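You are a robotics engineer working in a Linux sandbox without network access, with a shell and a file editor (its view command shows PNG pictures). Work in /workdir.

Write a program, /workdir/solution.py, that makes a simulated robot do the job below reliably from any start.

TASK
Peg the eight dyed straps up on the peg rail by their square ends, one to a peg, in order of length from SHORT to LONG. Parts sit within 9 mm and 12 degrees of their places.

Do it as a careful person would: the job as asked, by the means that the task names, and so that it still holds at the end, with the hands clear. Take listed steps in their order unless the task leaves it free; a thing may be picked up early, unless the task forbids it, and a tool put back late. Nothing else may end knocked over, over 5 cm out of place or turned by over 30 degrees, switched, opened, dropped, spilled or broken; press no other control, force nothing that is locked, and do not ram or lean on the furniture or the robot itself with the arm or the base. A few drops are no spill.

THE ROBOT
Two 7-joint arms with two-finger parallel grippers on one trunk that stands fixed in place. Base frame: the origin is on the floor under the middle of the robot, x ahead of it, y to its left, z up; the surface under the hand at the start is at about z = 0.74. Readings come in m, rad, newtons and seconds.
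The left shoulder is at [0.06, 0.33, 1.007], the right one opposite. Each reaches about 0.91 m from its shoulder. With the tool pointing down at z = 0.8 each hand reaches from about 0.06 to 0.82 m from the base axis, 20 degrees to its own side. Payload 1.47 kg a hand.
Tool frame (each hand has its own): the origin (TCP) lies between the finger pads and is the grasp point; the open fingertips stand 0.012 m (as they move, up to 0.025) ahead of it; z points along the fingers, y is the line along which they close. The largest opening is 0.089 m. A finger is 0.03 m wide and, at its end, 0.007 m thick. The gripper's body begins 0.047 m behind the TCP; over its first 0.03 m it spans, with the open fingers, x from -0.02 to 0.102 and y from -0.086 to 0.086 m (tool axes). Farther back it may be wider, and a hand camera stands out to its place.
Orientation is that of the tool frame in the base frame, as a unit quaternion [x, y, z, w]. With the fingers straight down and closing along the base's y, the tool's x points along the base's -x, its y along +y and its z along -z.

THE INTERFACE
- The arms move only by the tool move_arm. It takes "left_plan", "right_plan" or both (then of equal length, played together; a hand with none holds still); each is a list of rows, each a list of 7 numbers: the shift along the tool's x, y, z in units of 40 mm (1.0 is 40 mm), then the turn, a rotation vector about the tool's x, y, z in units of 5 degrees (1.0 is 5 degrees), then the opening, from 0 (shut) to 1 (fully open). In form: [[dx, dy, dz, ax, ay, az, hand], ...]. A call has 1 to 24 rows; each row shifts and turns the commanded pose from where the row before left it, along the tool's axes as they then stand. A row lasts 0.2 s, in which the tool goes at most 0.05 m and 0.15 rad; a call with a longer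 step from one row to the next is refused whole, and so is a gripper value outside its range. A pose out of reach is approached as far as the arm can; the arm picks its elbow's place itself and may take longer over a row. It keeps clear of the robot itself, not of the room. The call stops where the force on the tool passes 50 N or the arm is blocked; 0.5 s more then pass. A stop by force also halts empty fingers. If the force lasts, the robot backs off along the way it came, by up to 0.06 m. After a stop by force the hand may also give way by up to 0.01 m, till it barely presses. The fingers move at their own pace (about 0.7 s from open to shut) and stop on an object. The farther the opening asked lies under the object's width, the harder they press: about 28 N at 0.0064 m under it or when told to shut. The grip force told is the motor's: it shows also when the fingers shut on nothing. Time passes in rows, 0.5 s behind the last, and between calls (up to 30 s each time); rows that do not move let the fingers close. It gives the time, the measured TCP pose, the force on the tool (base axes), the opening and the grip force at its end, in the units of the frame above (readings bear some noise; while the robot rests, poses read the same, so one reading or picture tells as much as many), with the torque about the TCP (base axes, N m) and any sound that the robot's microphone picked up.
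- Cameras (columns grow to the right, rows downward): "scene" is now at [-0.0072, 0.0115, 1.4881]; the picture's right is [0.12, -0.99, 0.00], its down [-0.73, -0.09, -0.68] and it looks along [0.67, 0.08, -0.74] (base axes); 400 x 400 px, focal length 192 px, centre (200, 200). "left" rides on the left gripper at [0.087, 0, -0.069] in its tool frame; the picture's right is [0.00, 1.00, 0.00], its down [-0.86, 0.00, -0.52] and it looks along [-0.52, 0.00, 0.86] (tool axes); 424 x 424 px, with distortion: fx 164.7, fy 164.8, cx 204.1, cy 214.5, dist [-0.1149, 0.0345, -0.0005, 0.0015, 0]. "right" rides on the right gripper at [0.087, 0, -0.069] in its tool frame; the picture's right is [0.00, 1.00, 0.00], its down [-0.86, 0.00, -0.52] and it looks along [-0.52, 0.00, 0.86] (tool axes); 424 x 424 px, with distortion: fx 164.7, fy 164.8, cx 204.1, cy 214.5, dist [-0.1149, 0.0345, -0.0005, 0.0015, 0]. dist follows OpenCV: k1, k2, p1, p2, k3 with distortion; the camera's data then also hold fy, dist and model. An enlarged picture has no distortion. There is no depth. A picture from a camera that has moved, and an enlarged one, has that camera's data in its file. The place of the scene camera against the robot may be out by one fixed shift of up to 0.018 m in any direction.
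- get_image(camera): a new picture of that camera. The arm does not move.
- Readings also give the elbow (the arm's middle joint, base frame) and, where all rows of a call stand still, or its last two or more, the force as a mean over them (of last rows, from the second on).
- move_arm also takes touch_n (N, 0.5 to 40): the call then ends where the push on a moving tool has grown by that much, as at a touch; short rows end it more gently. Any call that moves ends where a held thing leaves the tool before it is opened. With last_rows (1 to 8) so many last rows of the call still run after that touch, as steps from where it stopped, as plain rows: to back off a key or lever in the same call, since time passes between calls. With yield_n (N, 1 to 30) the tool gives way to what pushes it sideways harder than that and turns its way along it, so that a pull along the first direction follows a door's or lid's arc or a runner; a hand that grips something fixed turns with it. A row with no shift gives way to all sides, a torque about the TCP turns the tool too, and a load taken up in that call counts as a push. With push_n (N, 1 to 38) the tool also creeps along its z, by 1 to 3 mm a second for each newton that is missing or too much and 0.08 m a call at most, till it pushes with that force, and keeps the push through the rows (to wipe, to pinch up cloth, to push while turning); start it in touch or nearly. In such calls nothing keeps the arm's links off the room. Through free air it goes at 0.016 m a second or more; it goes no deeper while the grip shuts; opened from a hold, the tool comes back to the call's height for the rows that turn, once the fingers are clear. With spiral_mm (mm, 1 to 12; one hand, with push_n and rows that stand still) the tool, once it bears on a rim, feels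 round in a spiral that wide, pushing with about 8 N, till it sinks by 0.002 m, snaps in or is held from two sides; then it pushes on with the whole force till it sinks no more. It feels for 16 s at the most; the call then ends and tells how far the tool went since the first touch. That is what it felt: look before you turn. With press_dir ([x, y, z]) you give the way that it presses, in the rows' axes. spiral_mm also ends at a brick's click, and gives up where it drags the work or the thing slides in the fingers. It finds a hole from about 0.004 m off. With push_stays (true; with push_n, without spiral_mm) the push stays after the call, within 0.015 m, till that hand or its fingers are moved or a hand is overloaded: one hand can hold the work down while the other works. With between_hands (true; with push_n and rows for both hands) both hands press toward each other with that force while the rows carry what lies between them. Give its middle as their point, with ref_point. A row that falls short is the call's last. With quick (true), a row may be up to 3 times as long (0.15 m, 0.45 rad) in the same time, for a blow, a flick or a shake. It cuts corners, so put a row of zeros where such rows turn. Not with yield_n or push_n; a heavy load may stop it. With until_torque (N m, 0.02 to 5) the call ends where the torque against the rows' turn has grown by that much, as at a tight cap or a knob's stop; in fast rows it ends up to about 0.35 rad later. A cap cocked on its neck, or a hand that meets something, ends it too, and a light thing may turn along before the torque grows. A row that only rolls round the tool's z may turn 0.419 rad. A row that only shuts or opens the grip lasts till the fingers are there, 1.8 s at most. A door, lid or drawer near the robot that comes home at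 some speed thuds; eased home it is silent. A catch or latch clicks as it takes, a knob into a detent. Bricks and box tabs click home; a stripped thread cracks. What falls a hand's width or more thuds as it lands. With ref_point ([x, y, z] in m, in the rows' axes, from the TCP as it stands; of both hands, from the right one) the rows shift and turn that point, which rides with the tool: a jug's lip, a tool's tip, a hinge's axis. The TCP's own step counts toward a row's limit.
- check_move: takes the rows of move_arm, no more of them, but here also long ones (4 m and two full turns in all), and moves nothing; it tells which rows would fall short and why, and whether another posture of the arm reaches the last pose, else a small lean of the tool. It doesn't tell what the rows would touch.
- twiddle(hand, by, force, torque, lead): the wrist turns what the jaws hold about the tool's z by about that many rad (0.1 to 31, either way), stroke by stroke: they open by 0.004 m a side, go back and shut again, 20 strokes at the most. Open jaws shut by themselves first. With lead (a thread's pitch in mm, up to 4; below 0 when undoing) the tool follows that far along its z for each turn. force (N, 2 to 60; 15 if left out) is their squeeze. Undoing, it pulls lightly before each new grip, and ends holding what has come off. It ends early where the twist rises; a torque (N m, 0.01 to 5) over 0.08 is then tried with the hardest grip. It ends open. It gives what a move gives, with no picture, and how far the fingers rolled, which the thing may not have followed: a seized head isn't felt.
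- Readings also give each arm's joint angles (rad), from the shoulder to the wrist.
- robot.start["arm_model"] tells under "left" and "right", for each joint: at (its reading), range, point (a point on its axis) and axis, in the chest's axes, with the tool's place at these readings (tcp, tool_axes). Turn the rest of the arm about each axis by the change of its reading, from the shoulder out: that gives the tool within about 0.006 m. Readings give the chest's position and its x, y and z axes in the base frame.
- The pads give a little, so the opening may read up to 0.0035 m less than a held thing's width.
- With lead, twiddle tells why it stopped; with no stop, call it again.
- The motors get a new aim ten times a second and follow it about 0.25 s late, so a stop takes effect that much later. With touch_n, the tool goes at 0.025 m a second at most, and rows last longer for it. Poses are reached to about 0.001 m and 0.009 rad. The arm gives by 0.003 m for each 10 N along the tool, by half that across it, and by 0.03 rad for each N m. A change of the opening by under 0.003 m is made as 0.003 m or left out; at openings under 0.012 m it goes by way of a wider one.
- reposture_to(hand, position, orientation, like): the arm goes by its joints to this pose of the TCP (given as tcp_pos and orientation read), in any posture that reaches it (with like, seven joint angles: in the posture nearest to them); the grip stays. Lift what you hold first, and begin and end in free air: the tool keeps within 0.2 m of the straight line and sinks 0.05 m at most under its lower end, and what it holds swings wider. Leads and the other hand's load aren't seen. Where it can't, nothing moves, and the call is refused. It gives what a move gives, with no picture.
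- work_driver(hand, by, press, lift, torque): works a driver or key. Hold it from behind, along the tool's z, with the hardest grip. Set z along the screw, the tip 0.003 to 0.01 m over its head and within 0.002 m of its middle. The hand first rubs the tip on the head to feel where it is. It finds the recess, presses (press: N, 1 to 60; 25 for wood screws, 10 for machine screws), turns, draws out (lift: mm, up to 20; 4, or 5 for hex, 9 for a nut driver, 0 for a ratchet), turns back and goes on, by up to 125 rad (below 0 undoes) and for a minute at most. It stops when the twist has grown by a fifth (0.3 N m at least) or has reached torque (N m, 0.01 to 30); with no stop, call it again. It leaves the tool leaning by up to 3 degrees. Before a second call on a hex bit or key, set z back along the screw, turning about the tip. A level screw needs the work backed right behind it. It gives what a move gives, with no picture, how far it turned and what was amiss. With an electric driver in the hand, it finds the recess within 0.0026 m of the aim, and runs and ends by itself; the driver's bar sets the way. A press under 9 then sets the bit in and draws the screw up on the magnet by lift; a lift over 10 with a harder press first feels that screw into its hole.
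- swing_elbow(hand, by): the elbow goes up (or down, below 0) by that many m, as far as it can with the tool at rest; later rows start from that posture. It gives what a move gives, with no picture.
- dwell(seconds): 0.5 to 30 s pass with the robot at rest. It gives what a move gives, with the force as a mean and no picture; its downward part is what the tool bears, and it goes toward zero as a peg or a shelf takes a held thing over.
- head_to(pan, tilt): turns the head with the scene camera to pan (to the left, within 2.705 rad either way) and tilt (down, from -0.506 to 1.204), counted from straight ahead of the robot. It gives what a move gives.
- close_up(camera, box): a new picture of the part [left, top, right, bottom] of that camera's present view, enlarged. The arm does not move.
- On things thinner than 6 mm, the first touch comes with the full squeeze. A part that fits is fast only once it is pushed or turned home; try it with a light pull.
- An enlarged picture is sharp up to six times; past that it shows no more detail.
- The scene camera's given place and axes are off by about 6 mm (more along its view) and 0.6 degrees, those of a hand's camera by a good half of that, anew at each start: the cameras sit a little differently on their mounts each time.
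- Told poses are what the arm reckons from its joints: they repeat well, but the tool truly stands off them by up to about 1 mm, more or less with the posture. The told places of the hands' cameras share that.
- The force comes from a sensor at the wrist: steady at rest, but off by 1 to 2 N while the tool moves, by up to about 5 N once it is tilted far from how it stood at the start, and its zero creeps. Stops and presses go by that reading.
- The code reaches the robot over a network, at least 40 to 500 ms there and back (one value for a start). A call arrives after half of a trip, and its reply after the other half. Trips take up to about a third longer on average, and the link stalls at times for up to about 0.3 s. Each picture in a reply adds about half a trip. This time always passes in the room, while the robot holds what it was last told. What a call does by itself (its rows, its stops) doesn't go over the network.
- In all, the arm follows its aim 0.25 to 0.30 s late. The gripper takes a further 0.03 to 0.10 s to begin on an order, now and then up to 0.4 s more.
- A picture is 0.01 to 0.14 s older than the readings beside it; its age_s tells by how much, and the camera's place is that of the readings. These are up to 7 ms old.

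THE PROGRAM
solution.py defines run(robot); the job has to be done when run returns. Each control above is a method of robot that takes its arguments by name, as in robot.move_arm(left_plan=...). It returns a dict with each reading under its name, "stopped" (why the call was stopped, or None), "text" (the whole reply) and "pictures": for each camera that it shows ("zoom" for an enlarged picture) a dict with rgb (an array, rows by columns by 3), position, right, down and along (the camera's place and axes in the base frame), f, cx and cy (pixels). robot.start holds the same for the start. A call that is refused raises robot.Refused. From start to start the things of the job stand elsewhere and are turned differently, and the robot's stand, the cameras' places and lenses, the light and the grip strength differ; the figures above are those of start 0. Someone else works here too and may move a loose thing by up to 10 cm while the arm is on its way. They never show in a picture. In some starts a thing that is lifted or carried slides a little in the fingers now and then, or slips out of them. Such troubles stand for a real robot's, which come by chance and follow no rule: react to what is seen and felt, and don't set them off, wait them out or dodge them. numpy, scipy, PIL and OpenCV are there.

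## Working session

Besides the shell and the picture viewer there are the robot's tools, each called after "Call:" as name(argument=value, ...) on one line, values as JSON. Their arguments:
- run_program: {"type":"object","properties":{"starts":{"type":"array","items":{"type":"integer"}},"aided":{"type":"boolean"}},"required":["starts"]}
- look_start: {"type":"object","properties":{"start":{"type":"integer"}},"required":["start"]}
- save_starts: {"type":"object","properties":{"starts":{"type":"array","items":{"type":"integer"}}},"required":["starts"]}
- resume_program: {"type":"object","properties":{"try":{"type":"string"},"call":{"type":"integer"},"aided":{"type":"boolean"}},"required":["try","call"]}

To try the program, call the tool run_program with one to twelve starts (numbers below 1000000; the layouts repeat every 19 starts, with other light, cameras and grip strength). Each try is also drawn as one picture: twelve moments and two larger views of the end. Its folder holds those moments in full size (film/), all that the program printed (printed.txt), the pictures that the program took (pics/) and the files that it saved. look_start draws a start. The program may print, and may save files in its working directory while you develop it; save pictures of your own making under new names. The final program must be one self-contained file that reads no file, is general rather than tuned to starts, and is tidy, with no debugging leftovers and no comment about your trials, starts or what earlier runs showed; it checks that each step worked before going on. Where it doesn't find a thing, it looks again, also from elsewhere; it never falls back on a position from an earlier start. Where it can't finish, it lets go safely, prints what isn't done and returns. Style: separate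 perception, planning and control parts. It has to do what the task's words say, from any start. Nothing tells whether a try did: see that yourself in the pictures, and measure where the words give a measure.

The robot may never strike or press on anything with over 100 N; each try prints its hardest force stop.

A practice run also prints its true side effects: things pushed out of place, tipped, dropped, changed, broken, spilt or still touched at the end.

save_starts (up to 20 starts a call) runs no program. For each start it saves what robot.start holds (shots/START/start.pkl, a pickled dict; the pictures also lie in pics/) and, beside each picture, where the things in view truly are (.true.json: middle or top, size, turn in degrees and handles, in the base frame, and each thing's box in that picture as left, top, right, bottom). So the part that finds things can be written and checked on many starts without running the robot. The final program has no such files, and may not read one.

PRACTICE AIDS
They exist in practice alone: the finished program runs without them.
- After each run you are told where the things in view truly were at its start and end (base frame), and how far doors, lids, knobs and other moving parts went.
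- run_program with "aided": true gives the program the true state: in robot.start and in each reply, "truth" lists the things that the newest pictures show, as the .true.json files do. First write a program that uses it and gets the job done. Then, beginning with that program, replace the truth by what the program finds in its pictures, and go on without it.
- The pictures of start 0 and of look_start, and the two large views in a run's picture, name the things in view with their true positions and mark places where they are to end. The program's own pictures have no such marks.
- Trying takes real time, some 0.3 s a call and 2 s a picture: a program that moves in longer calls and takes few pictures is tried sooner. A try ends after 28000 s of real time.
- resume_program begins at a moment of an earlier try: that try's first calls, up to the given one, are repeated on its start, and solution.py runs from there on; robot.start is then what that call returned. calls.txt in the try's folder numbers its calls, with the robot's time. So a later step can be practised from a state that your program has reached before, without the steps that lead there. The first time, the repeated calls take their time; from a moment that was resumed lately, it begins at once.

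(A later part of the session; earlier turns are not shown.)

View /workdir/pics/all_scene.png

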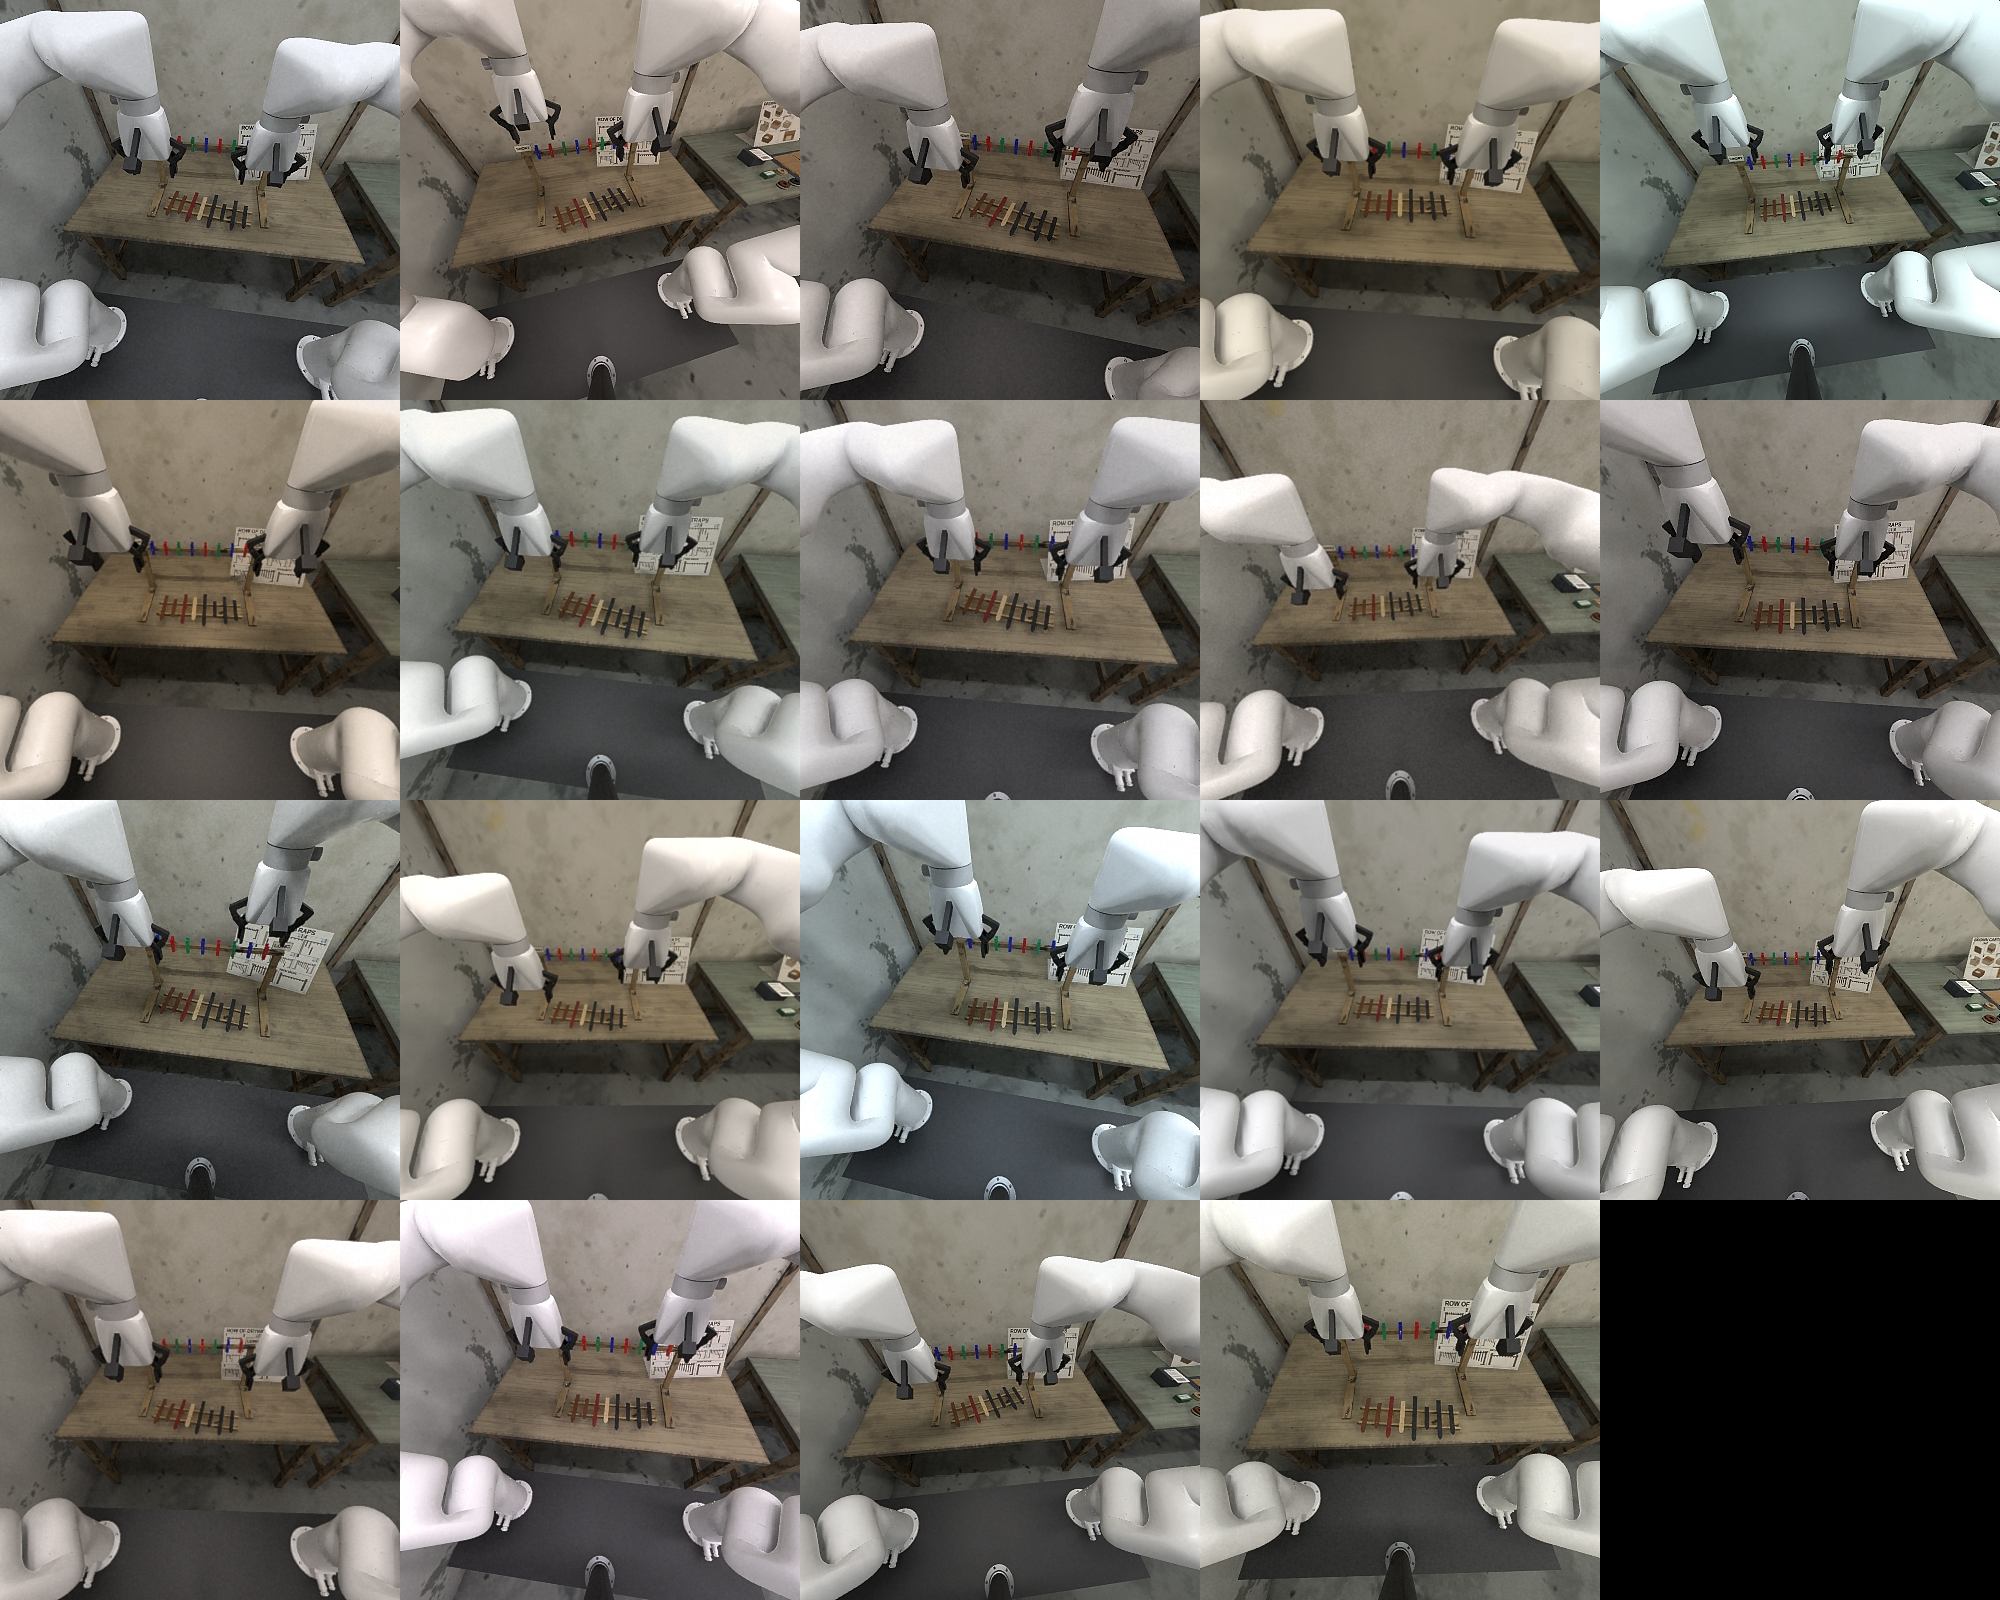

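```bash
cd /workdir && cat > dev/base.py <<'E'
import numpy as np, cv2, pickle
from scipy.spatial.transform import Rotation as Rot

def frame(z, y):
    z=np.array(z,float); z/=np.linalg.norm(z)
    y=np.array(y,float); y-=z*(y@z); y/=np.linalg.norm(y)
    return np.column_stack([np.cross(y,z),y,z])
DOWN=frame([0,0,-1],[0,1,0])
def pitched(deg, yaw=0):
    a=np.radians(deg)
    return Rot.from_euler('z',yaw,degrees=True).as_matrix()@frame([np.sin(a),0,-np.cos(a)],[0,1,0])

class Ctl:
    def __init__(s, robot):
        s.r=robot; s.last=robot.start
        s.cmd={h:s.pose(h) for h in ('left','right')}
        s.open={h:min(1,robot.start[h+'_grip_width']/0.089) for h in ('left','right')}
    def pose(s,h):
        return np.array(s.last[h+'_tcp_pos']), Rot.from_quat(s.last[h+'_orientation']).as_matrix()
    def rows(s,h,p,R,g=None,v=0.04,w=0.12,n=None,start=None):
        p0,R0=start or s.pose(h)
        rv=Rot.from_matrix(R0.T@R).as_rotvec()
        if n is None: n=max(1,int(np.ceil(max(np.linalg.norm(p-p0)/v,np.linalg.norm(rv)/w))))
        out=[]
        for i in range(n):
            Ri=R0@Rot.from_rotvec(rv*i/n).as_matrix()
            out.append([*(Ri.T@(p-p0)/n/0.04),*(np.degrees(rv/n)/5),s.open[h] if g is None else g])
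        return [[float(x) for x in r] for r in out]
    def go(s,h,p,R=None,g=None,v=0.04,w=0.12,**k):
        p=np.array(p,float)
        if R is None: R=s.pose(h)[1]
        if g is not None: s.open[h]=g/0.089
        rows=s.rows(h,p,R,None,v,w)
        for i in range(0,len(rows),24):
            s.last=s.r.move_arm(**{h+'_plan':rows[i:i+24]},**k)
            if s.last['stopped']: break
        s.rep(h,p,R)
        return s.last
    def rep(s,h,p=None,R=None):
        q,Q=s.pose(h); L=s.last
        e='' if p is None else f'err {np.round((q-p)*1000,1)} {np.degrees(Rot.from_matrix(Q.T@R).magnitude()):.2f}'
        print(f"t{L['time']:.1f}",h,q,e,'F',L[h+'_contact_force'],'T',L[h+'_ft_torque'],'w',L[h+'_grip_width'],L[h+'_finger_force'],'q',L[h+'_joint angles'],L['stopped'],list(L['pictures']))
    def grip(s,h,g):
        s.open[h]=g/0.089
        s.last=s.r.move_arm(**{h+'_plan':[[0,0,0,0,0,0,s.open[h]]]})
        s.rep(h)
E
cat > dev/e1.py <<'E'
def run(robot):
    c=Ctl(robot)
    c.go('left',[0.33,0.42,1.15],DOWN)
    print(c.last['text'])
    c.go('right',[0.3,-0.5,1.15],DOWN)
    r=robot.head_to(pan=-0.1,tilt=0.7)
    print(r['text'])
    robot.get_image(camera='scene')
    robot.close_up(camera='scene',box=[215,120,315,220])
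    robot.close_up(camera='scene',box=[120,130,260,270])
    c.go('left',[0.45,0.13,1.05],pitched(60))
    robot.get_image(camera='left')
    robot.close_up(camera='left',box=[140,130,280,270])
E
cat dev/base.py dev/e1.py > solution.py
```

```text
(no output)
```

Call:
run_program(starts=[18])

```text
start 18: the program ran to its end; ended at 11 s after 9 calls; force stops 0; side effects: none; picture: runs/003_start18/film.png
truly, at the start (base frame, m): black dyed short strap middle [0.358, -0.125, 0.759], turned -95.0 degrees; brown dyed short strap middle [0.378, 0.083, 0.759], turned -95.0 degrees; black dyed short strap middle [0.348, -0.228, 0.759], turned -95.0 degrees; beige dyed short strap middle [0.368, -0.021, 0.759], turned -95.0 degrees; brown dyed short strap middle [0.382, 0.134, 0.759], turned -95.0 degrees; black dyed short strap middle [0.353, -0.176, 0.759], turned -95.0 degrees; red dyed short strap middle [0.373, 0.031, 0.759], turned -95.0 degrees; black dyed short strap middle [0.363, -0.073, 0.759], turned -95.0 degrees; second rail peg jaw middle [0.575, 0.1, 1.022], turned to -0.0 degrees (shut 0.0, open 27.0); first rail peg jaw middle [0.575, 0.16, 1.022], turned to -0.0 degrees (shut 0.0, open 27.0); third rail peg jaw middle [0.575, 0.04, 1.022], turned to -0.0 degrees (shut 0.0, open 27.0); fourth rail peg jaw middle [0.575, -0.02, 1.022], turned to -0.0 degrees (shut 0.0, open 27.0); seventh rail peg jaw middle [0.575, -0.2, 1.022], turned to -0.0 degrees (shut 0.0, open 27.0); eighth rail peg jaw middle [0.575, -0.26, 1.022], turned to -0.0 degrees (shut 0.0, open 27.0); sixth rail peg jaw middle [0.575, -0.14, 1.022], turned to -0.0 degrees (shut 0.0, open 27.0); fifth rail peg jaw middle [0.575, -0.08, 1.022], turned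 to -0.0 degrees (shut 0.0, open 27.0)
truly, at the end (base frame, m): black dyed short strap middle [0.358, -0.125, 0.759], turned -95.0 degrees; brown dyed short strap middle [0.378, 0.083, 0.759], turned -95.0 degrees; black dyed short strap middle [0.348, -0.228, 0.759], turned -95.0 degrees; beige dyed short strap middle [0.368, -0.021, 0.759], turned -95.0 degrees; brown dyed short strap middle [0.382, 0.134, 0.759], turned -95.0 degrees; black dyed short strap middle [0.353, -0.176, 0.759], turned -95.0 degrees; red dyed short strap middle [0.373, 0.031, 0.759], turned -95.0 degrees; black dyed short strap middle [0.363, -0.073, 0.759], turned -95.0 degrees; second rail peg jaw middle [0.575, 0.1, 1.022], turned to -0.0 degrees (shut 0.0, open 27.0); first rail peg jaw middle [0.575, 0.16, 1.022], turned to -0.0 degrees (shut 0.0, open 27.0); third rail peg jaw middle [0.575, 0.04, 1.022], turned to -0.0 degrees (shut 0.0, open 27.0); fourth rail peg jaw middle [0.575, -0.02, 1.022], turned to -0.0 degrees (shut 0.0, open 27.0); fifth rail peg jaw middle [0.575, -0.08, 1.022], turned to -0.0 degrees (shut 0.0, open 27.0); sixth rail peg jaw middle [0.575, -0.14, 1.022], turned to -0.0 degrees (shut 0.0, open 27.0); seventh rail peg jaw middle [0.575, -0.2, 1.022], turned to -0.0 degrees (shut 0.0, open 27.0); strap rest middle [0.365, -0.047, 0.749], turned -95.0 degrees
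truly, parts that move: second rail peg jaw turns from 0 (shut) to 27 (open) degrees: -0 at the start, -0 to -0 on the way, -0 at the end; first rail peg jaw turns from 0 (shut) to 27 (open) degrees: -0 at the start, -0 to -0 on the way, -0 at the end; third rail peg jaw turns from 0 (shut) to 27 (open) degrees: -0 at the start, -0 to -0 on the way, -0 at the end; fourth rail peg jaw turns from 0 (shut) to 27 (open) degrees: -0 at the start, -0 to -0 on the way, -0 at the end; seventh rail peg jaw turns from 0 (shut) to 27 (open) degrees: -0 at the start, -0 to -0 on the way, -0 at the end; eighth rail peg jaw turns from 0 (shut) to 27 (open) degrees: -0 at the start, -0 to -0 on the way, -0 at the end; sixth rail peg jaw turns from 0 (shut) to 27 (open) degrees: -0 at the start, -0 to -0 on the way, -0 at the end; fifth rail peg jaw turns from 0 (shut) to 27 (open) degrees: -0 at the start, -0 to -0 on the way, -0 at the end
t2.4 left [0.3293 0.4201 1.15  ] err [-0.7  0.1  0. ] 0.11 F [-0.1, -0.1, -0.1] T [0.02, -0.02, 0.0] w 0.0889 0.0 q [0.848, -0.869, -0.595, 2.012, -0.463, 1.871, -2.852] None []
time: 2.4
left_tcp_pos: [0.3293, 0.4201, 1.15]
left_orientation: [0.0, 1.0, -0.001, 0.0]
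left_contact_force: [-0.1, -0.1, -0.1]
left_ft_torque: [0.02, -0.02, 0.0]
left_grip_width: 0.0889
left_finger_force: 0.0
left_joint angles: [0.848, -0.869, -0.595, 2.012, -0.463, 1.871, -2.852]
left_elbow: [-0.0469, 0.4959, 1.2291]
right_tcp_pos: [0.3327, -0.2069, 1.1565]
right_orientation: [0.0, 1.0, 0.0, 0.0]
right_contact_force: [-0.3, 0.0, -0.2]
right_ft_torque: [0.0, -0.04, 0.0]
right_grip_width: 0.0889
right_finger_force: 0.1
right_joint angles: [1.176, -0.646, -0.452, 1.983, -0.271, 1.747, -2.384]
right_elbow: [0.028, -0.4672, 1.2689]
left joints allow a turn about the tool's z of: [1.222, -6.283]
chest position: [0.0001, 0.0002, 1.007]
chest axes: [[1.0, 0.0, -0.0001], [0.0, 1.0, 0.0], [0.0001, 0.0, 1.0]]
head pan, tilt: [-0.03, 0.974]
t4.8 right [ 0.2997 -0.4991  1.1504] err [-0.3  0.9  0.4] 0.26 F [0.1, 0.7, 0.1] T [-0.08, 0.0, 0.01] w 0.0889 0.2 q [1.012, -1.114, -0.656, 1.946, -0.681, 2.093, -2.843] None []
time: 6.3
left_tcp_pos: [0.3295, 0.4198, 1.1499]
left_orientation: [0.0, 1.0, 0.001, 0.0]
left_contact_force: [0.0, 0.0, 0.2]
left_ft_torque: [0.0, 0.0, 0.01]
left_grip_width: 0.0889
left_finger_force: 0.1
left_joint angles: [0.846, -0.867, -0.593, 2.012, -0.463, 1.869, -2.852]
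left_elbow: [-0.0471, 0.4959, 1.23]
right_tcp_pos: [0.2993, -0.4993, 1.1501]
right_orientation: [0.0, 1.0, 0.0, 0.0]
right_contact_force: [-0.3, 0.1, -0.1]
right_ft_torque: [-0.02, -0.04, 0.0]
right_grip_width: 0.0889
right_finger_force: 0.1
right_joint angles: [1.012, -1.112, -0.654, 1.948, -0.681, 2.093, -2.841]
right_elbow: [-0.0431, -0.5541, 1.1741]
chest position: [0.0, 0.0002, 1.007]
chest axes: [[1.0, 0.0, 0.0], [0.0, 1.0, 0.0], [0.0, 0.0, 1.0]]
head pan, tilt: [-0.099, 0.7]
t10.4 left [0.4499 0.1289 1.0507] err [-0.1 -1.1  0.7] 0.25 F [0.7, -0.1, -0.3] T [0.01, 0.04, 0.11] w 0.0889 0.1 q [0.581, -0.579, 0.023, 2.658, -1.374, 0.518, -1.456] None []
```

```bash
cd /workdir && ls runs/003_start18 runs/003_start18/pics; cat runs/003_start18/calls.txt | cut -c1-200; cat > dev/mont.py <<'E'
import sys
from PIL import Image, ImageDraw
out=sys.argv[1]; cols=int(sys.argv[2]); S=int(sys.argv[3]); fs=sys.argv[4:]
W=Image.new('RGB',(cols*S,((len(fs)-1)//cols+1)*S))
for i,f in enumerate(fs):
    im=Image.open(f).convert('RGB'); k=S/max(im.size); im=im.resize((int(im.size[0]*k),int(im.size[1]*k)),Image.LANCZOS)
    ImageDraw.Draw(im).text((3,3),'/'.join(f.split('/')[-3:]),fill=(255,255,0))
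    W.paste(im,((i%cols)*S,(i//cols)*S))
W.save(out)
E
python3 dev/mont.py pics/m.png 3 660 runs/003_start18/pics/00[1-9]*.png; cat runs/003_start18/pics/*zoom.json; file runs/003_start18/pics/*zoom.png
```

```text
runs/003_start18:
calls.txt
film
film.png
pics
printed.txt
solution.py

runs/003_start18/pics:
000_left.json
000_left.png
000_right.json
000_right.png
000_scene.json
000_scene.png
005_scene.json
005_scene.png
006_zoom.json
006_zoom.png
007_zoom.json
007_zoom.png
009_left.json
009_left.png
010_zoom.json
010_zoom.png
1 2.4 s move_arm
2 4.8 s move_arm
3 6.3 s head_to
4 6.5 s get_image
5 7.1 s close_up
6 7.6 s close_up
7 10.4 s move_arm
8 10.7 s get_image
9 11.1 s close_up
{"position": [0.0007, -0.0101, 1.5008], "right": [-0.0985, -0.9951, 0.0], "down": [-0.6407, 0.0634, -0.7652], "along": [0.7615, -0.0754, -0.6438], "f": 757.3, "cx": -60.0, "cy": 320.0, "age_s": 0.024}{"position": [0.0007, -0.0101, 1.5008], "right": [-0.0985, -0.9951, 0.0], "down": [-0.6407, 0.0634, -0.7652], "along": [0.7615, -0.0754, -0.6438], "f": 540.9, "cx": 228.6, "cy": 200.0, "age_s": 0.039}{"position": [0.3451, 0.13, 1.0095], "right": [-0.0008, 1.0, 0.0026], "down": [-0.0187, -0.0026, 0.9998], "along": [0.9998, 0.0008, 0.0186], "f": 475.2, "cx": 194.0, "cy": 257.0, "age_s": 0.018}bash: file: command not found
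```

View /workdir/pics/m.png

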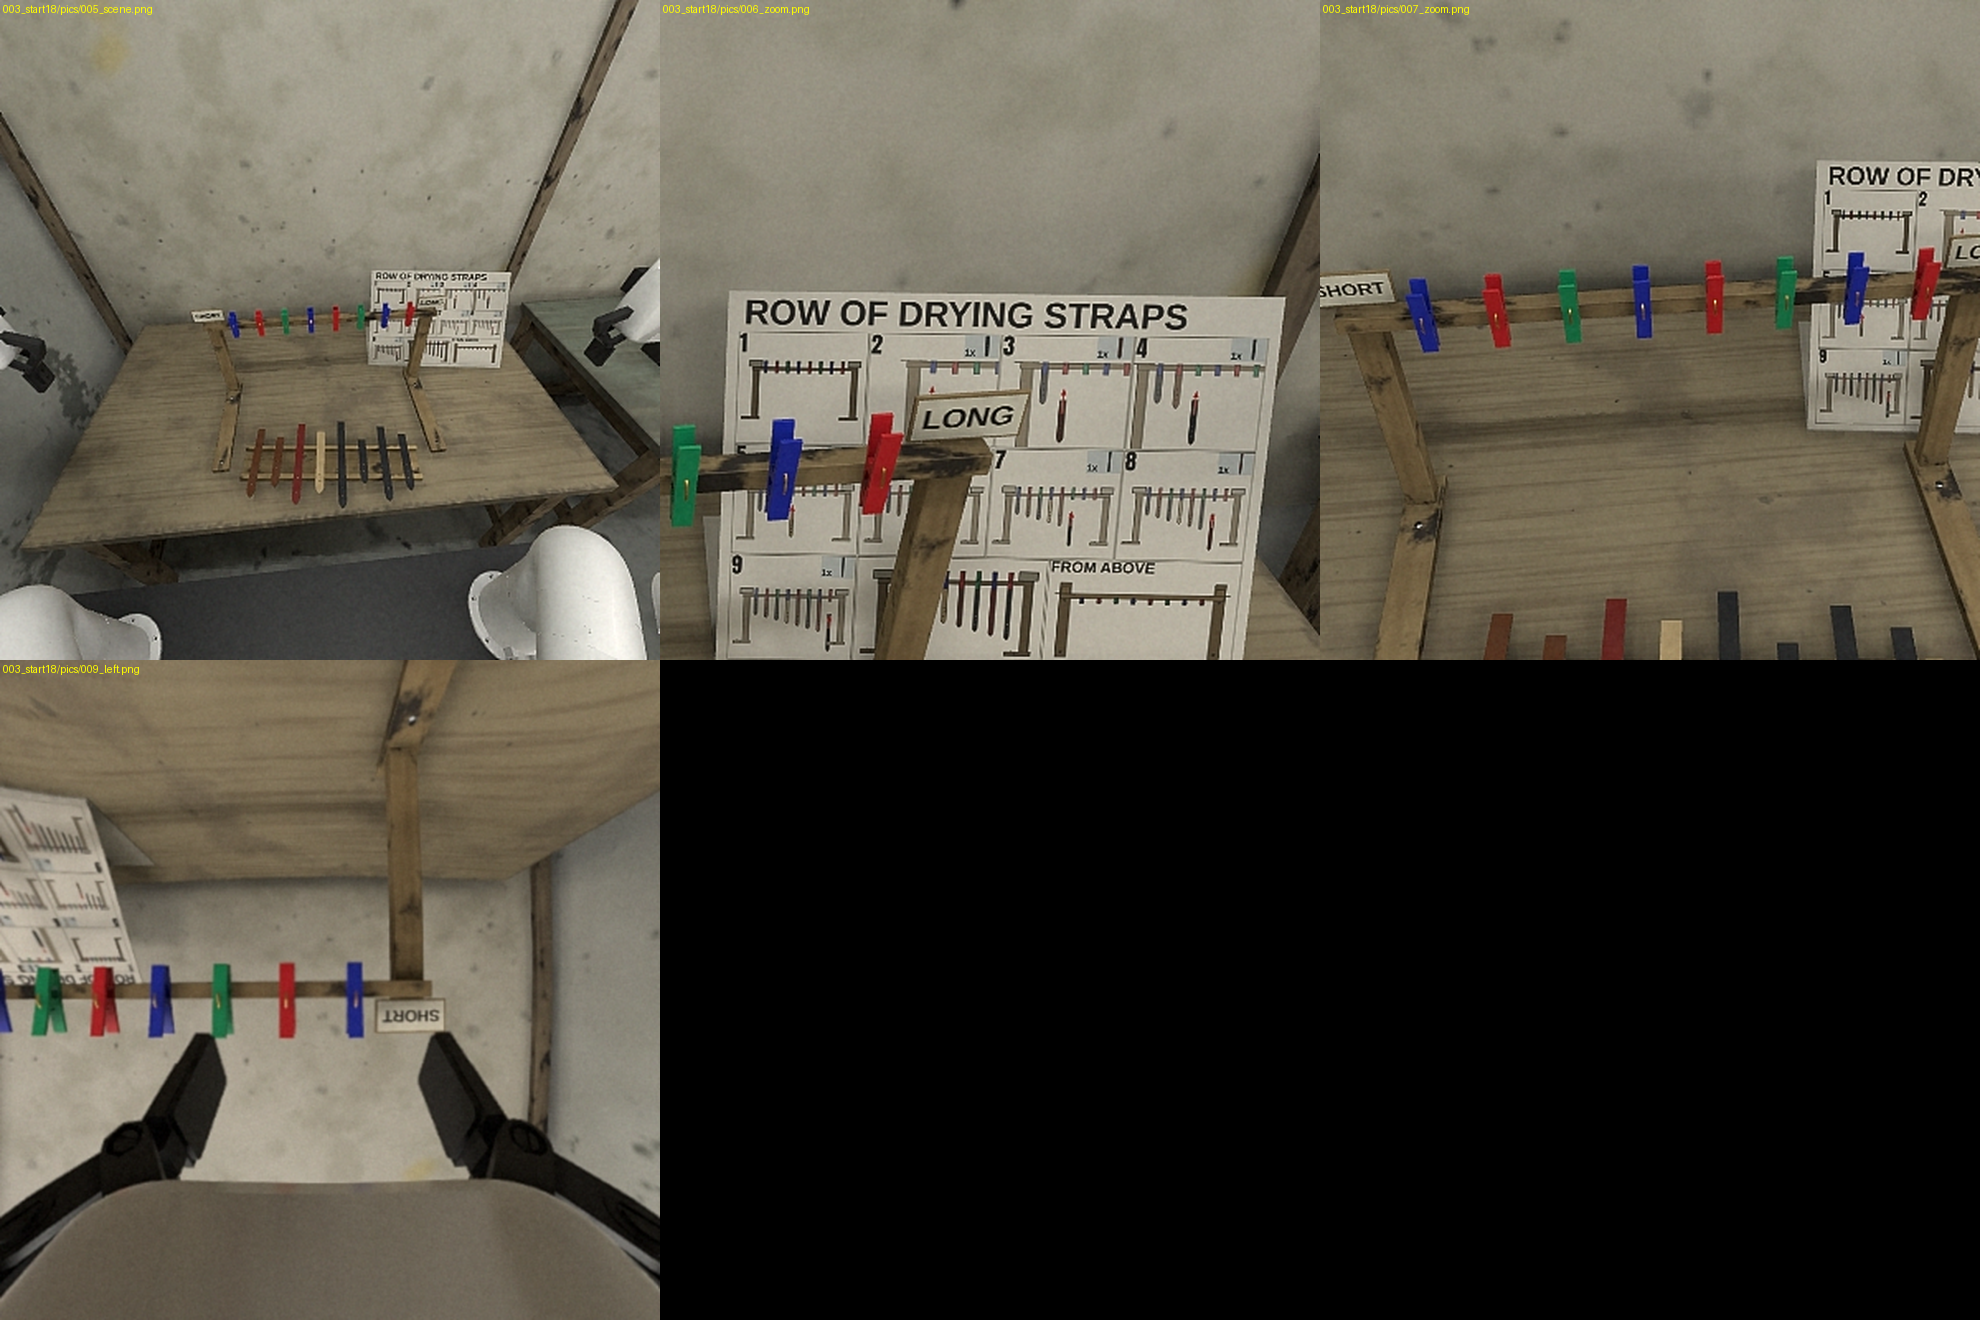

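View /workdir/runs/003_start18/film.png

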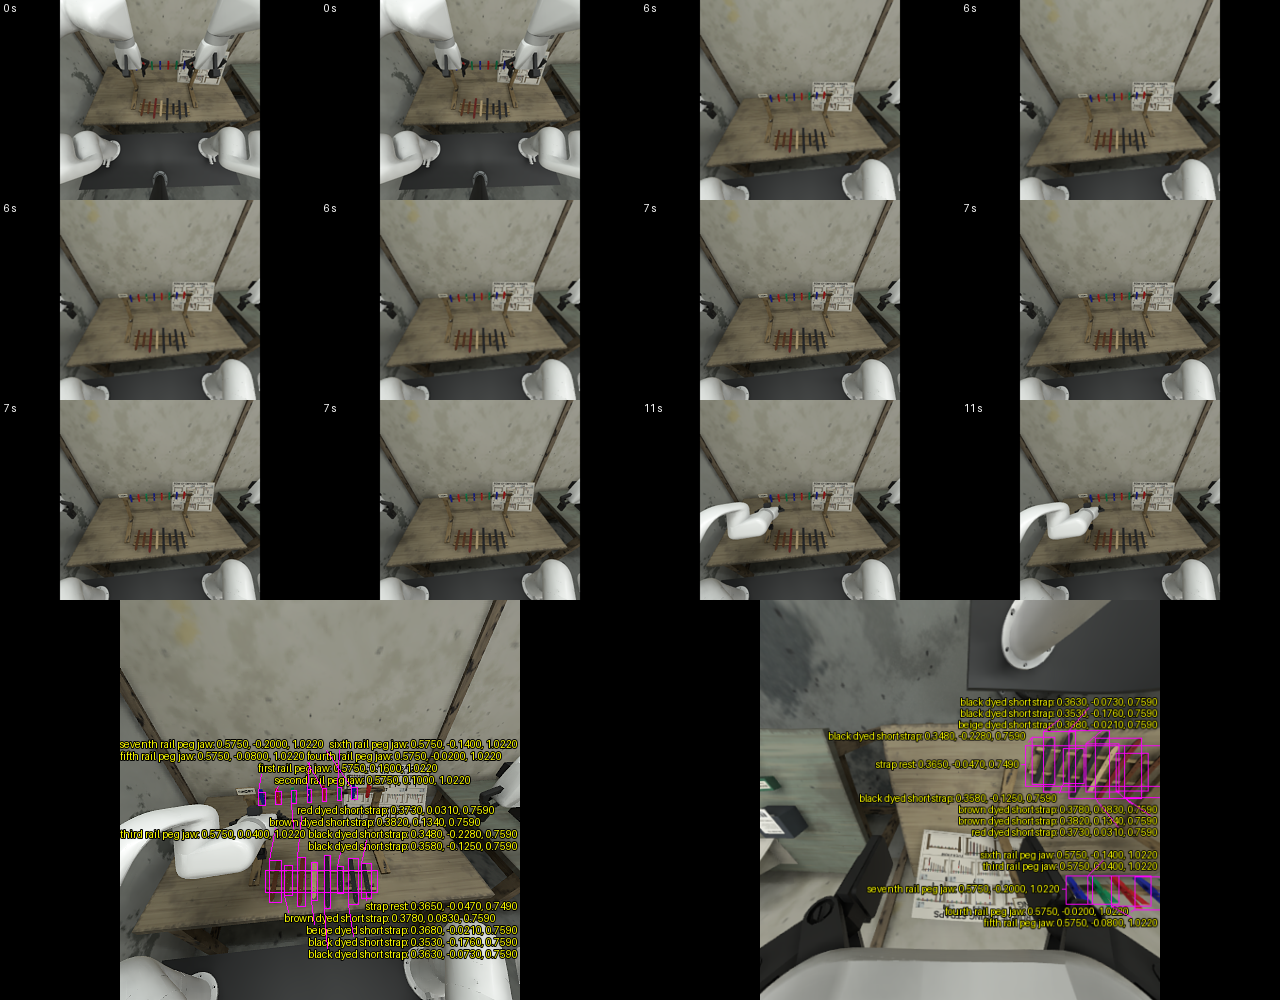

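```bash
cd /workdir && cat >> dev/base.py <<'E'

CAM_T=np.array([0.087,0,-0.069])
CAM_R=np.column_stack([[0,1,0],[-0.857,0,-0.515],[-0.515,0,0.857]])
def campose(pos,target,down):
    a=np.array(target,float)-pos; C=frame(a,down)
    R=Rot.from_matrix(C@CAM_R.T).as_matrix()
    return np.array(pos)-R@CAM_T,R
E
cat > dev/e1.py <<'E'
def run(robot):
    c=Ctl(robot)
    c.go('right',[0.3,-0.4,1.15],DOWN)
    p,R=campose([0.50,0.28,1.02],[0.52,0.16,1.02],[-1,0,0])
    c.go('left',p,R,g=0.03)
    p,R=campose([0.555,0.27,1.02],[0.58,0.16,1.02],[-1,0,0])
    c.go('left',p,R)
    robot.get_image(camera='left')
    robot.close_up(camera='left',box=[144,154,264,274])
    robot.close_up(camera='scene',box=[80,100,200,220])
    p,R=campose([0.568,0.30,1.0],[0.58,0.16,1.0],[-1,0,0])
    c.go('left',p,R,touch_n=5)
    robot.close_up(camera='left',box=[144,154,264,274])
    p,R=campose([0.50,0.28,1.02],[0.52,0.16,1.02],[-1,0,0])
    c.go('left',p,R)
    c.go('left',[0.42,0.05,0.86],DOWN,g=0.04)
    robot.get_image(camera='left')
    robot.close_up(camera='left',box=[80,60,330,310])
E
cat dev/base.py dev/e1.py > solution.py
```

```text
(no output)
```

Call:
run_program(starts=[18])

```text
start 18: the program ran to its end; ended at 20 s after 12 calls; force stops 0; side effects: none; picture: runs/004_start18/film.png
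truly, at the start (base frame, m): black dyed short strap middle [0.358, -0.125, 0.759], turned -95.0 degrees; brown dyed short strap middle [0.378, 0.083, 0.759], turned -95.0 degrees; black dyed short strap middle [0.348, -0.228, 0.759], turned -95.0 degrees; beige dyed short strap middle [0.368, -0.021, 0.759], turned -95.0 degrees; brown dyed short strap middle [0.382, 0.134, 0.759], turned -95.0 degrees; black dyed short strap middle [0.353, -0.176, 0.759], turned -95.0 degrees; red dyed short strap middle [0.373, 0.031, 0.759], turned -95.0 degrees; black dyed short strap middle [0.363, -0.073, 0.759], turned -95.0 degrees; second rail peg jaw middle [0.575, 0.1, 1.022], turned to -0.0 degrees (shut 0.0, open 27.0); first rail peg jaw middle [0.575, 0.16, 1.022], turned to -0.0 degrees (shut 0.0, open 27.0); third rail peg jaw middle [0.575, 0.04, 1.022], turned to -0.0 degrees (shut 0.0, open 27.0); fourth rail peg jaw middle [0.575, -0.02, 1.022], turned to -0.0 degrees (shut 0.0, open 27.0); seventh rail peg jaw middle [0.575, -0.2, 1.022], turned to -0.0 degrees (shut 0.0, open 27.0); eighth rail peg jaw middle [0.575, -0.26, 1.022], turned to -0.0 degrees (shut 0.0, open 27.0); sixth rail peg jaw middle [0.575, -0.14, 1.022], turned to -0.0 degrees (shut 0.0, open 27.0); fifth rail peg jaw middle [0.575, -0.08, 1.022], turned to -0.0 degrees (shut 0.0, open 27.0)
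truly, at the end (base frame, m): black dyed short strap middle [0.358, -0.125, 0.759], turned -95.0 degrees; brown dyed short strap middle [0.378, 0.083, 0.759], turned -95.0 degrees; black dyed short strap middle [0.348, -0.228, 0.759], turned -95.0 degrees; beige dyed short strap middle [0.368, -0.021, 0.759], turned -95.0 degrees; brown dyed short strap middle [0.382, 0.134, 0.759], turned -95.0 degrees; black dyed short strap middle [0.353, -0.176, 0.759], turned -95.0 degrees; red dyed short strap middle [0.373, 0.031, 0.759], turned -95.0 degrees; black dyed short strap middle [0.363, -0.073, 0.759], turned -95.0 degrees; strap rest middle [0.365, -0.047, 0.749], turned -95.0 degrees; third rail peg jaw middle [0.575, 0.04, 1.022], turned to -0.0 degrees (shut 0.0, open 27.0); second rail peg jaw middle [0.575, 0.1, 1.022], turned to -0.0 degrees (shut 0.0, open 27.0); fourth rail peg jaw middle [0.575, -0.02, 1.022], turned to -0.0 degrees (shut 0.0, open 27.0); first rail peg jaw middle [0.575, 0.16, 1.022], turned to -0.0 degrees (shut 0.0, open 27.0); fifth rail peg jaw middle [0.575, -0.08, 1.022], turned to -0.0 degrees (shut 0.0, open 27.0); sixth rail peg jaw middle [0.575, -0.14, 1.022], turned to -0.0 degrees (shut 0.0, open 27.0); eighth rail peg jaw middle [0.575, -0.26, 1.022], turned to -0.0 degrees (shut 0.0, open 27.0)
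truly, parts that move: second rail peg jaw turns from 0 (shut) to 27 (open) degrees: -0 at the start, -0 to -0 on the way, -0 at the end; first rail peg jaw turns from 0 (shut) to 27 (open) degrees: -0 at the start, -0 to -0 on the way, -0 at the end; third rail peg jaw turns from 0 (shut) to 27 (open) degrees: -0 at the start, -0 to -0 on the way, -0 at the end; fourth rail peg jaw turns from 0 (shut) to 27 (open) degrees: -0 at the start, -0 to -0 on the way, -0 at the end; seventh rail peg jaw turns from 0 (shut) to 27 (open) degrees: -0 at the start, -0 to -0 on the way, -0 at the end; eighth rail peg jaw turns from 0 (shut) to 27 (open) degrees: -0 at the start, -0 to -0 on the way, -0 at the end; sixth rail peg jaw turns from 0 (shut) to 27 (open) degrees: -0 at the start, -0 to -0 on the way, -0 at the end; fifth rail peg jaw turns from 0 (shut) to 27 (open) degrees: -0 at the start, -0 to -0 on the way, -0 at the end
t2.5 right [ 0.3003 -0.3987  1.1502] err [0.3 1.3 0.2] 0.00 F [-0.1, 0.1, -0.1] T [-0.01, -0.02, -0.01] w 0.0889 0.0 q [1.0, -1.018, -0.543, 2.063, -0.499, 1.977, -2.66] None []
t8.2 left [0.4752 0.1688 1.0246] err [-3.4 -2.2  4.6] 4.55 F [0.9, -0.4, 0.1] T [0.01, 0.06, 0.07] w 0.03 0.1 q [1.496, -1.489, -1.497, 2.559, -3.068, 0.103, -3.051] None []
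t9.2 left [0.4863 0.1677 1.0255] err [-53.7   7.7   5.5] 3.42 F [0.7, -0.5, -0.1] T [-0.02, 0.05, 0.1] w 0.03 0.0 q [1.532, -1.482, -1.497, 2.52, -3.068, 0.101, -3.046] None []
t11.6 left [0.4904 0.1699 1.0246] err [-47.6 -23.2  24.6] 7.94 F [0.8, -0.6, 0.0] T [-0.01, 0.07, 0.1] w 0.03 0.0 q [1.545, -1.473, -1.501, 2.496, -3.07, 0.079, -3.046] None []
t13.2 left [0.4882 0.17   1.0254] err [ 9.6 -1.   5.4] 4.29 F [0.8, -0.6, -0.1] T [-0.01, 0.05, 0.1] w 0.03 0.0 q [1.536, -1.471, -1.496, 2.505, -3.067, 0.08, -3.044] None []
t18.5 left [0.4198 0.0504 0.8592] err [-0.2  0.4 -0.8] 0.56 F [-0.1, -0.3, 0.0] T [0.02, 0.0, 0.01] w 0.0402 0.0 q [2.468, -1.227, -1.456, 2.145, -1.223, 1.48, -1.672] None []
```

```bash
cd /workdir && python3 dev/mont.py pics/m.png 3 600 $(ls runs/004_start18/pics/*.png | tail -n +4)
```

```text
(no output)
```

View /workdir/pics/m.png

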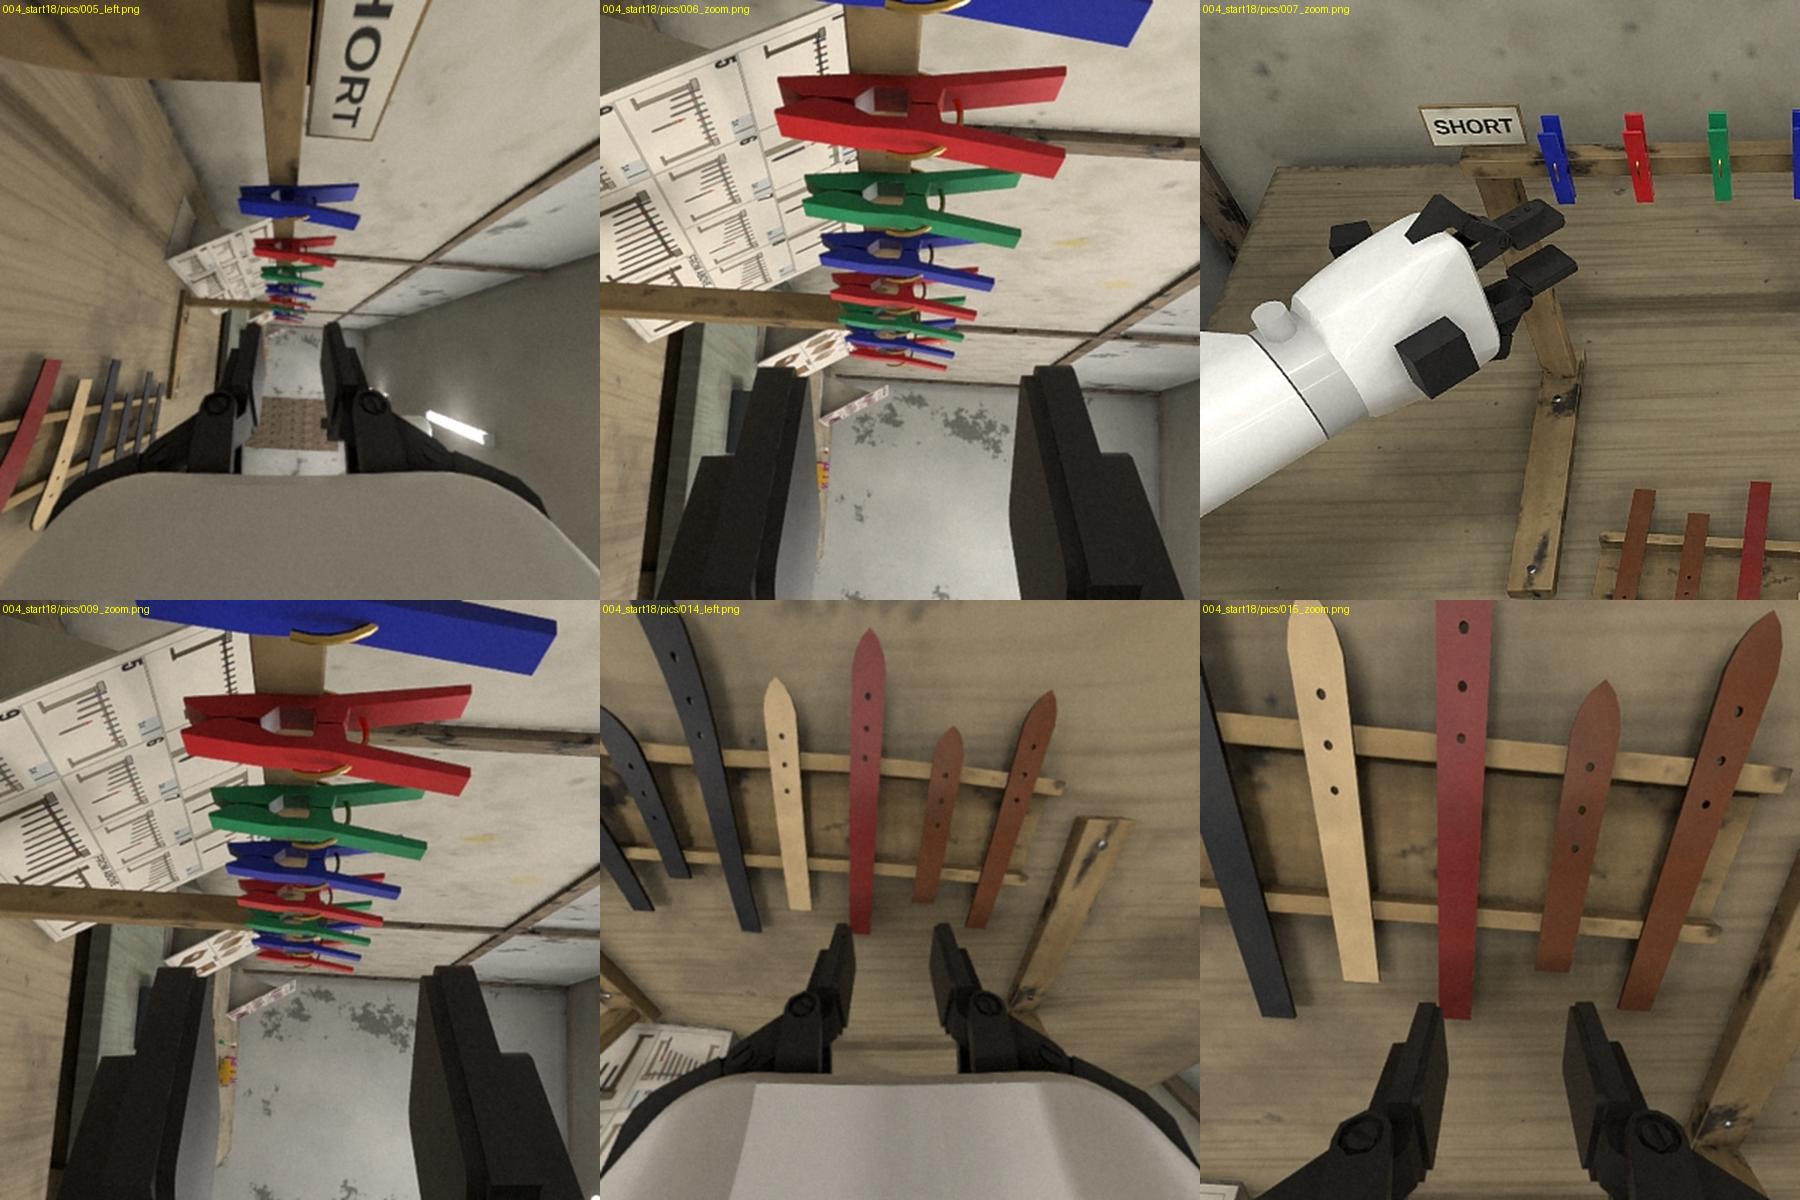

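```bash
cd /workdir && cat > dev/vis.py <<'E'
import json,numpy as np,cv2
from PIL import Image
def load(f):
    f=f.replace('.png','')
    d=json.load(open(f+'.json')); d={k:(np.array(v) if isinstance(v,list) else v) for k,v in d.items()}
    d['rgb']=np.array(Image.open(f+'.png').convert('RGB')); return d
def proj(d,P):
    q=(P-d['position'])@np.column_stack([d['right'],d['down'],d['along']])
    x=q[...,0]/q[...,2]; y=q[...,1]/q[...,2]
    if 'dist' in d:
        k1,k2,p1,p2,k3=d['dist']; r=x*x+y*y; k=1+k1*r+k2*r*r+k3*r**3
        x,y=x*k+2*p1*x*y+p2*(r+2*x*x),y*k+p1*(r+2*y*y)+2*p2*x*y
    return np.stack([d['f']*x+d['cx'],d.get('fy',d['f'])*y+d['cy']],-1)
def rect(d,o,u,v,ur,vr,res,grid=0.005):
    a=np.arange(ur[0],ur[1],res); b=np.arange(vr[1],vr[0],-res)
    P=np.array(o)+a[None,:,None]*np.array(u)+b[:,None,None]*np.array(v)
    m=(proj(d,P)-0.5).astype(np.float32)
    im=cv2.remap(d['rgb'],m[...,0],m[...,1],cv2.INTER_CUBIC)
    if grid:
        g=im.copy()
        for t in np.arange(np.ceil(ur[0]/grid),ur[1]/grid):
            c=int((t*grid-ur[0])/res); cv2.line(g,(c,0),(c,len(b)),(255,255,255),1)
            if t%2==0: cv2.putText(im,f'{t*grid*1000:.0f}',(c,12),0,0.4,(255,255,0)); cv2.putText(g,f'{t*grid*1000:.0f}',(c,12),0,0.4,(255,255,0))
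        for t in np.arange(np.ceil(vr[0]/grid),vr[1]/grid):
            c=int((vr[1]-t*grid)/res); cv2.line(g,(0,c),(len(a),c),(255,255,255),1)
            if t%2==0: cv2.putText(im,f'{t*grid*1000:.0f}',(0,c),0,0.4,(255,255,0)); cv2.putText(g,f'{t*grid*1000:.0f}',(0,c),0,0.4,(255,255,0))
        im=cv2.addWeighted(im,0.75,g,0.25,0)
    return im
E
cd dev && python3 -c "
from vis import *
R='/workdir/runs/'
a=rect(load(R+'004_start18/pics/009_zoom'),[0.58,0.106,1.025],[1,0,0],[0,0,1],(-0.03,0.03),(-0.05,0.055),0.00012)
b=rect(load(R+'004_start18/pics/005_left'),[0.58,0.166,1.025],[1,0,0],[0,0,1],(-0.03,0.03),(-0.05,0.055),0.00012)
c=rect(load(R+'003_start18/pics/010_zoom'),[0.57,0.1,1.025],[0,-1,0],[0,0,1],(-0.08,0.02),(-0.05,0.055),0.00012)
Image.fromarray(np.hstack([a,b,c])).save('/workdir/pics/m.png')
t=np.radians(-5.3)
a=rect(load(R+'004_start18/pics/014_left'),[0.365,-0.047,0.7605],[np.sin(t),-np.cos(t),0],[np.cos(t),np.sin(t),0],(-0.3,0.1),(-0.13,0.2),0.0004,0.01)
b=rect(load(R+'003_start18/pics/009_left'),[0.59,0.16,0.74],[0,-1,0],[0,0,1],(-0.15,0.1),(-0.0,0.33),0.0004,0.01)
Image.fromarray(np.hstack([a[:820],b[:820]])).save('/workdir/pics/m2.png')
"
```

```text
(no output)
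```

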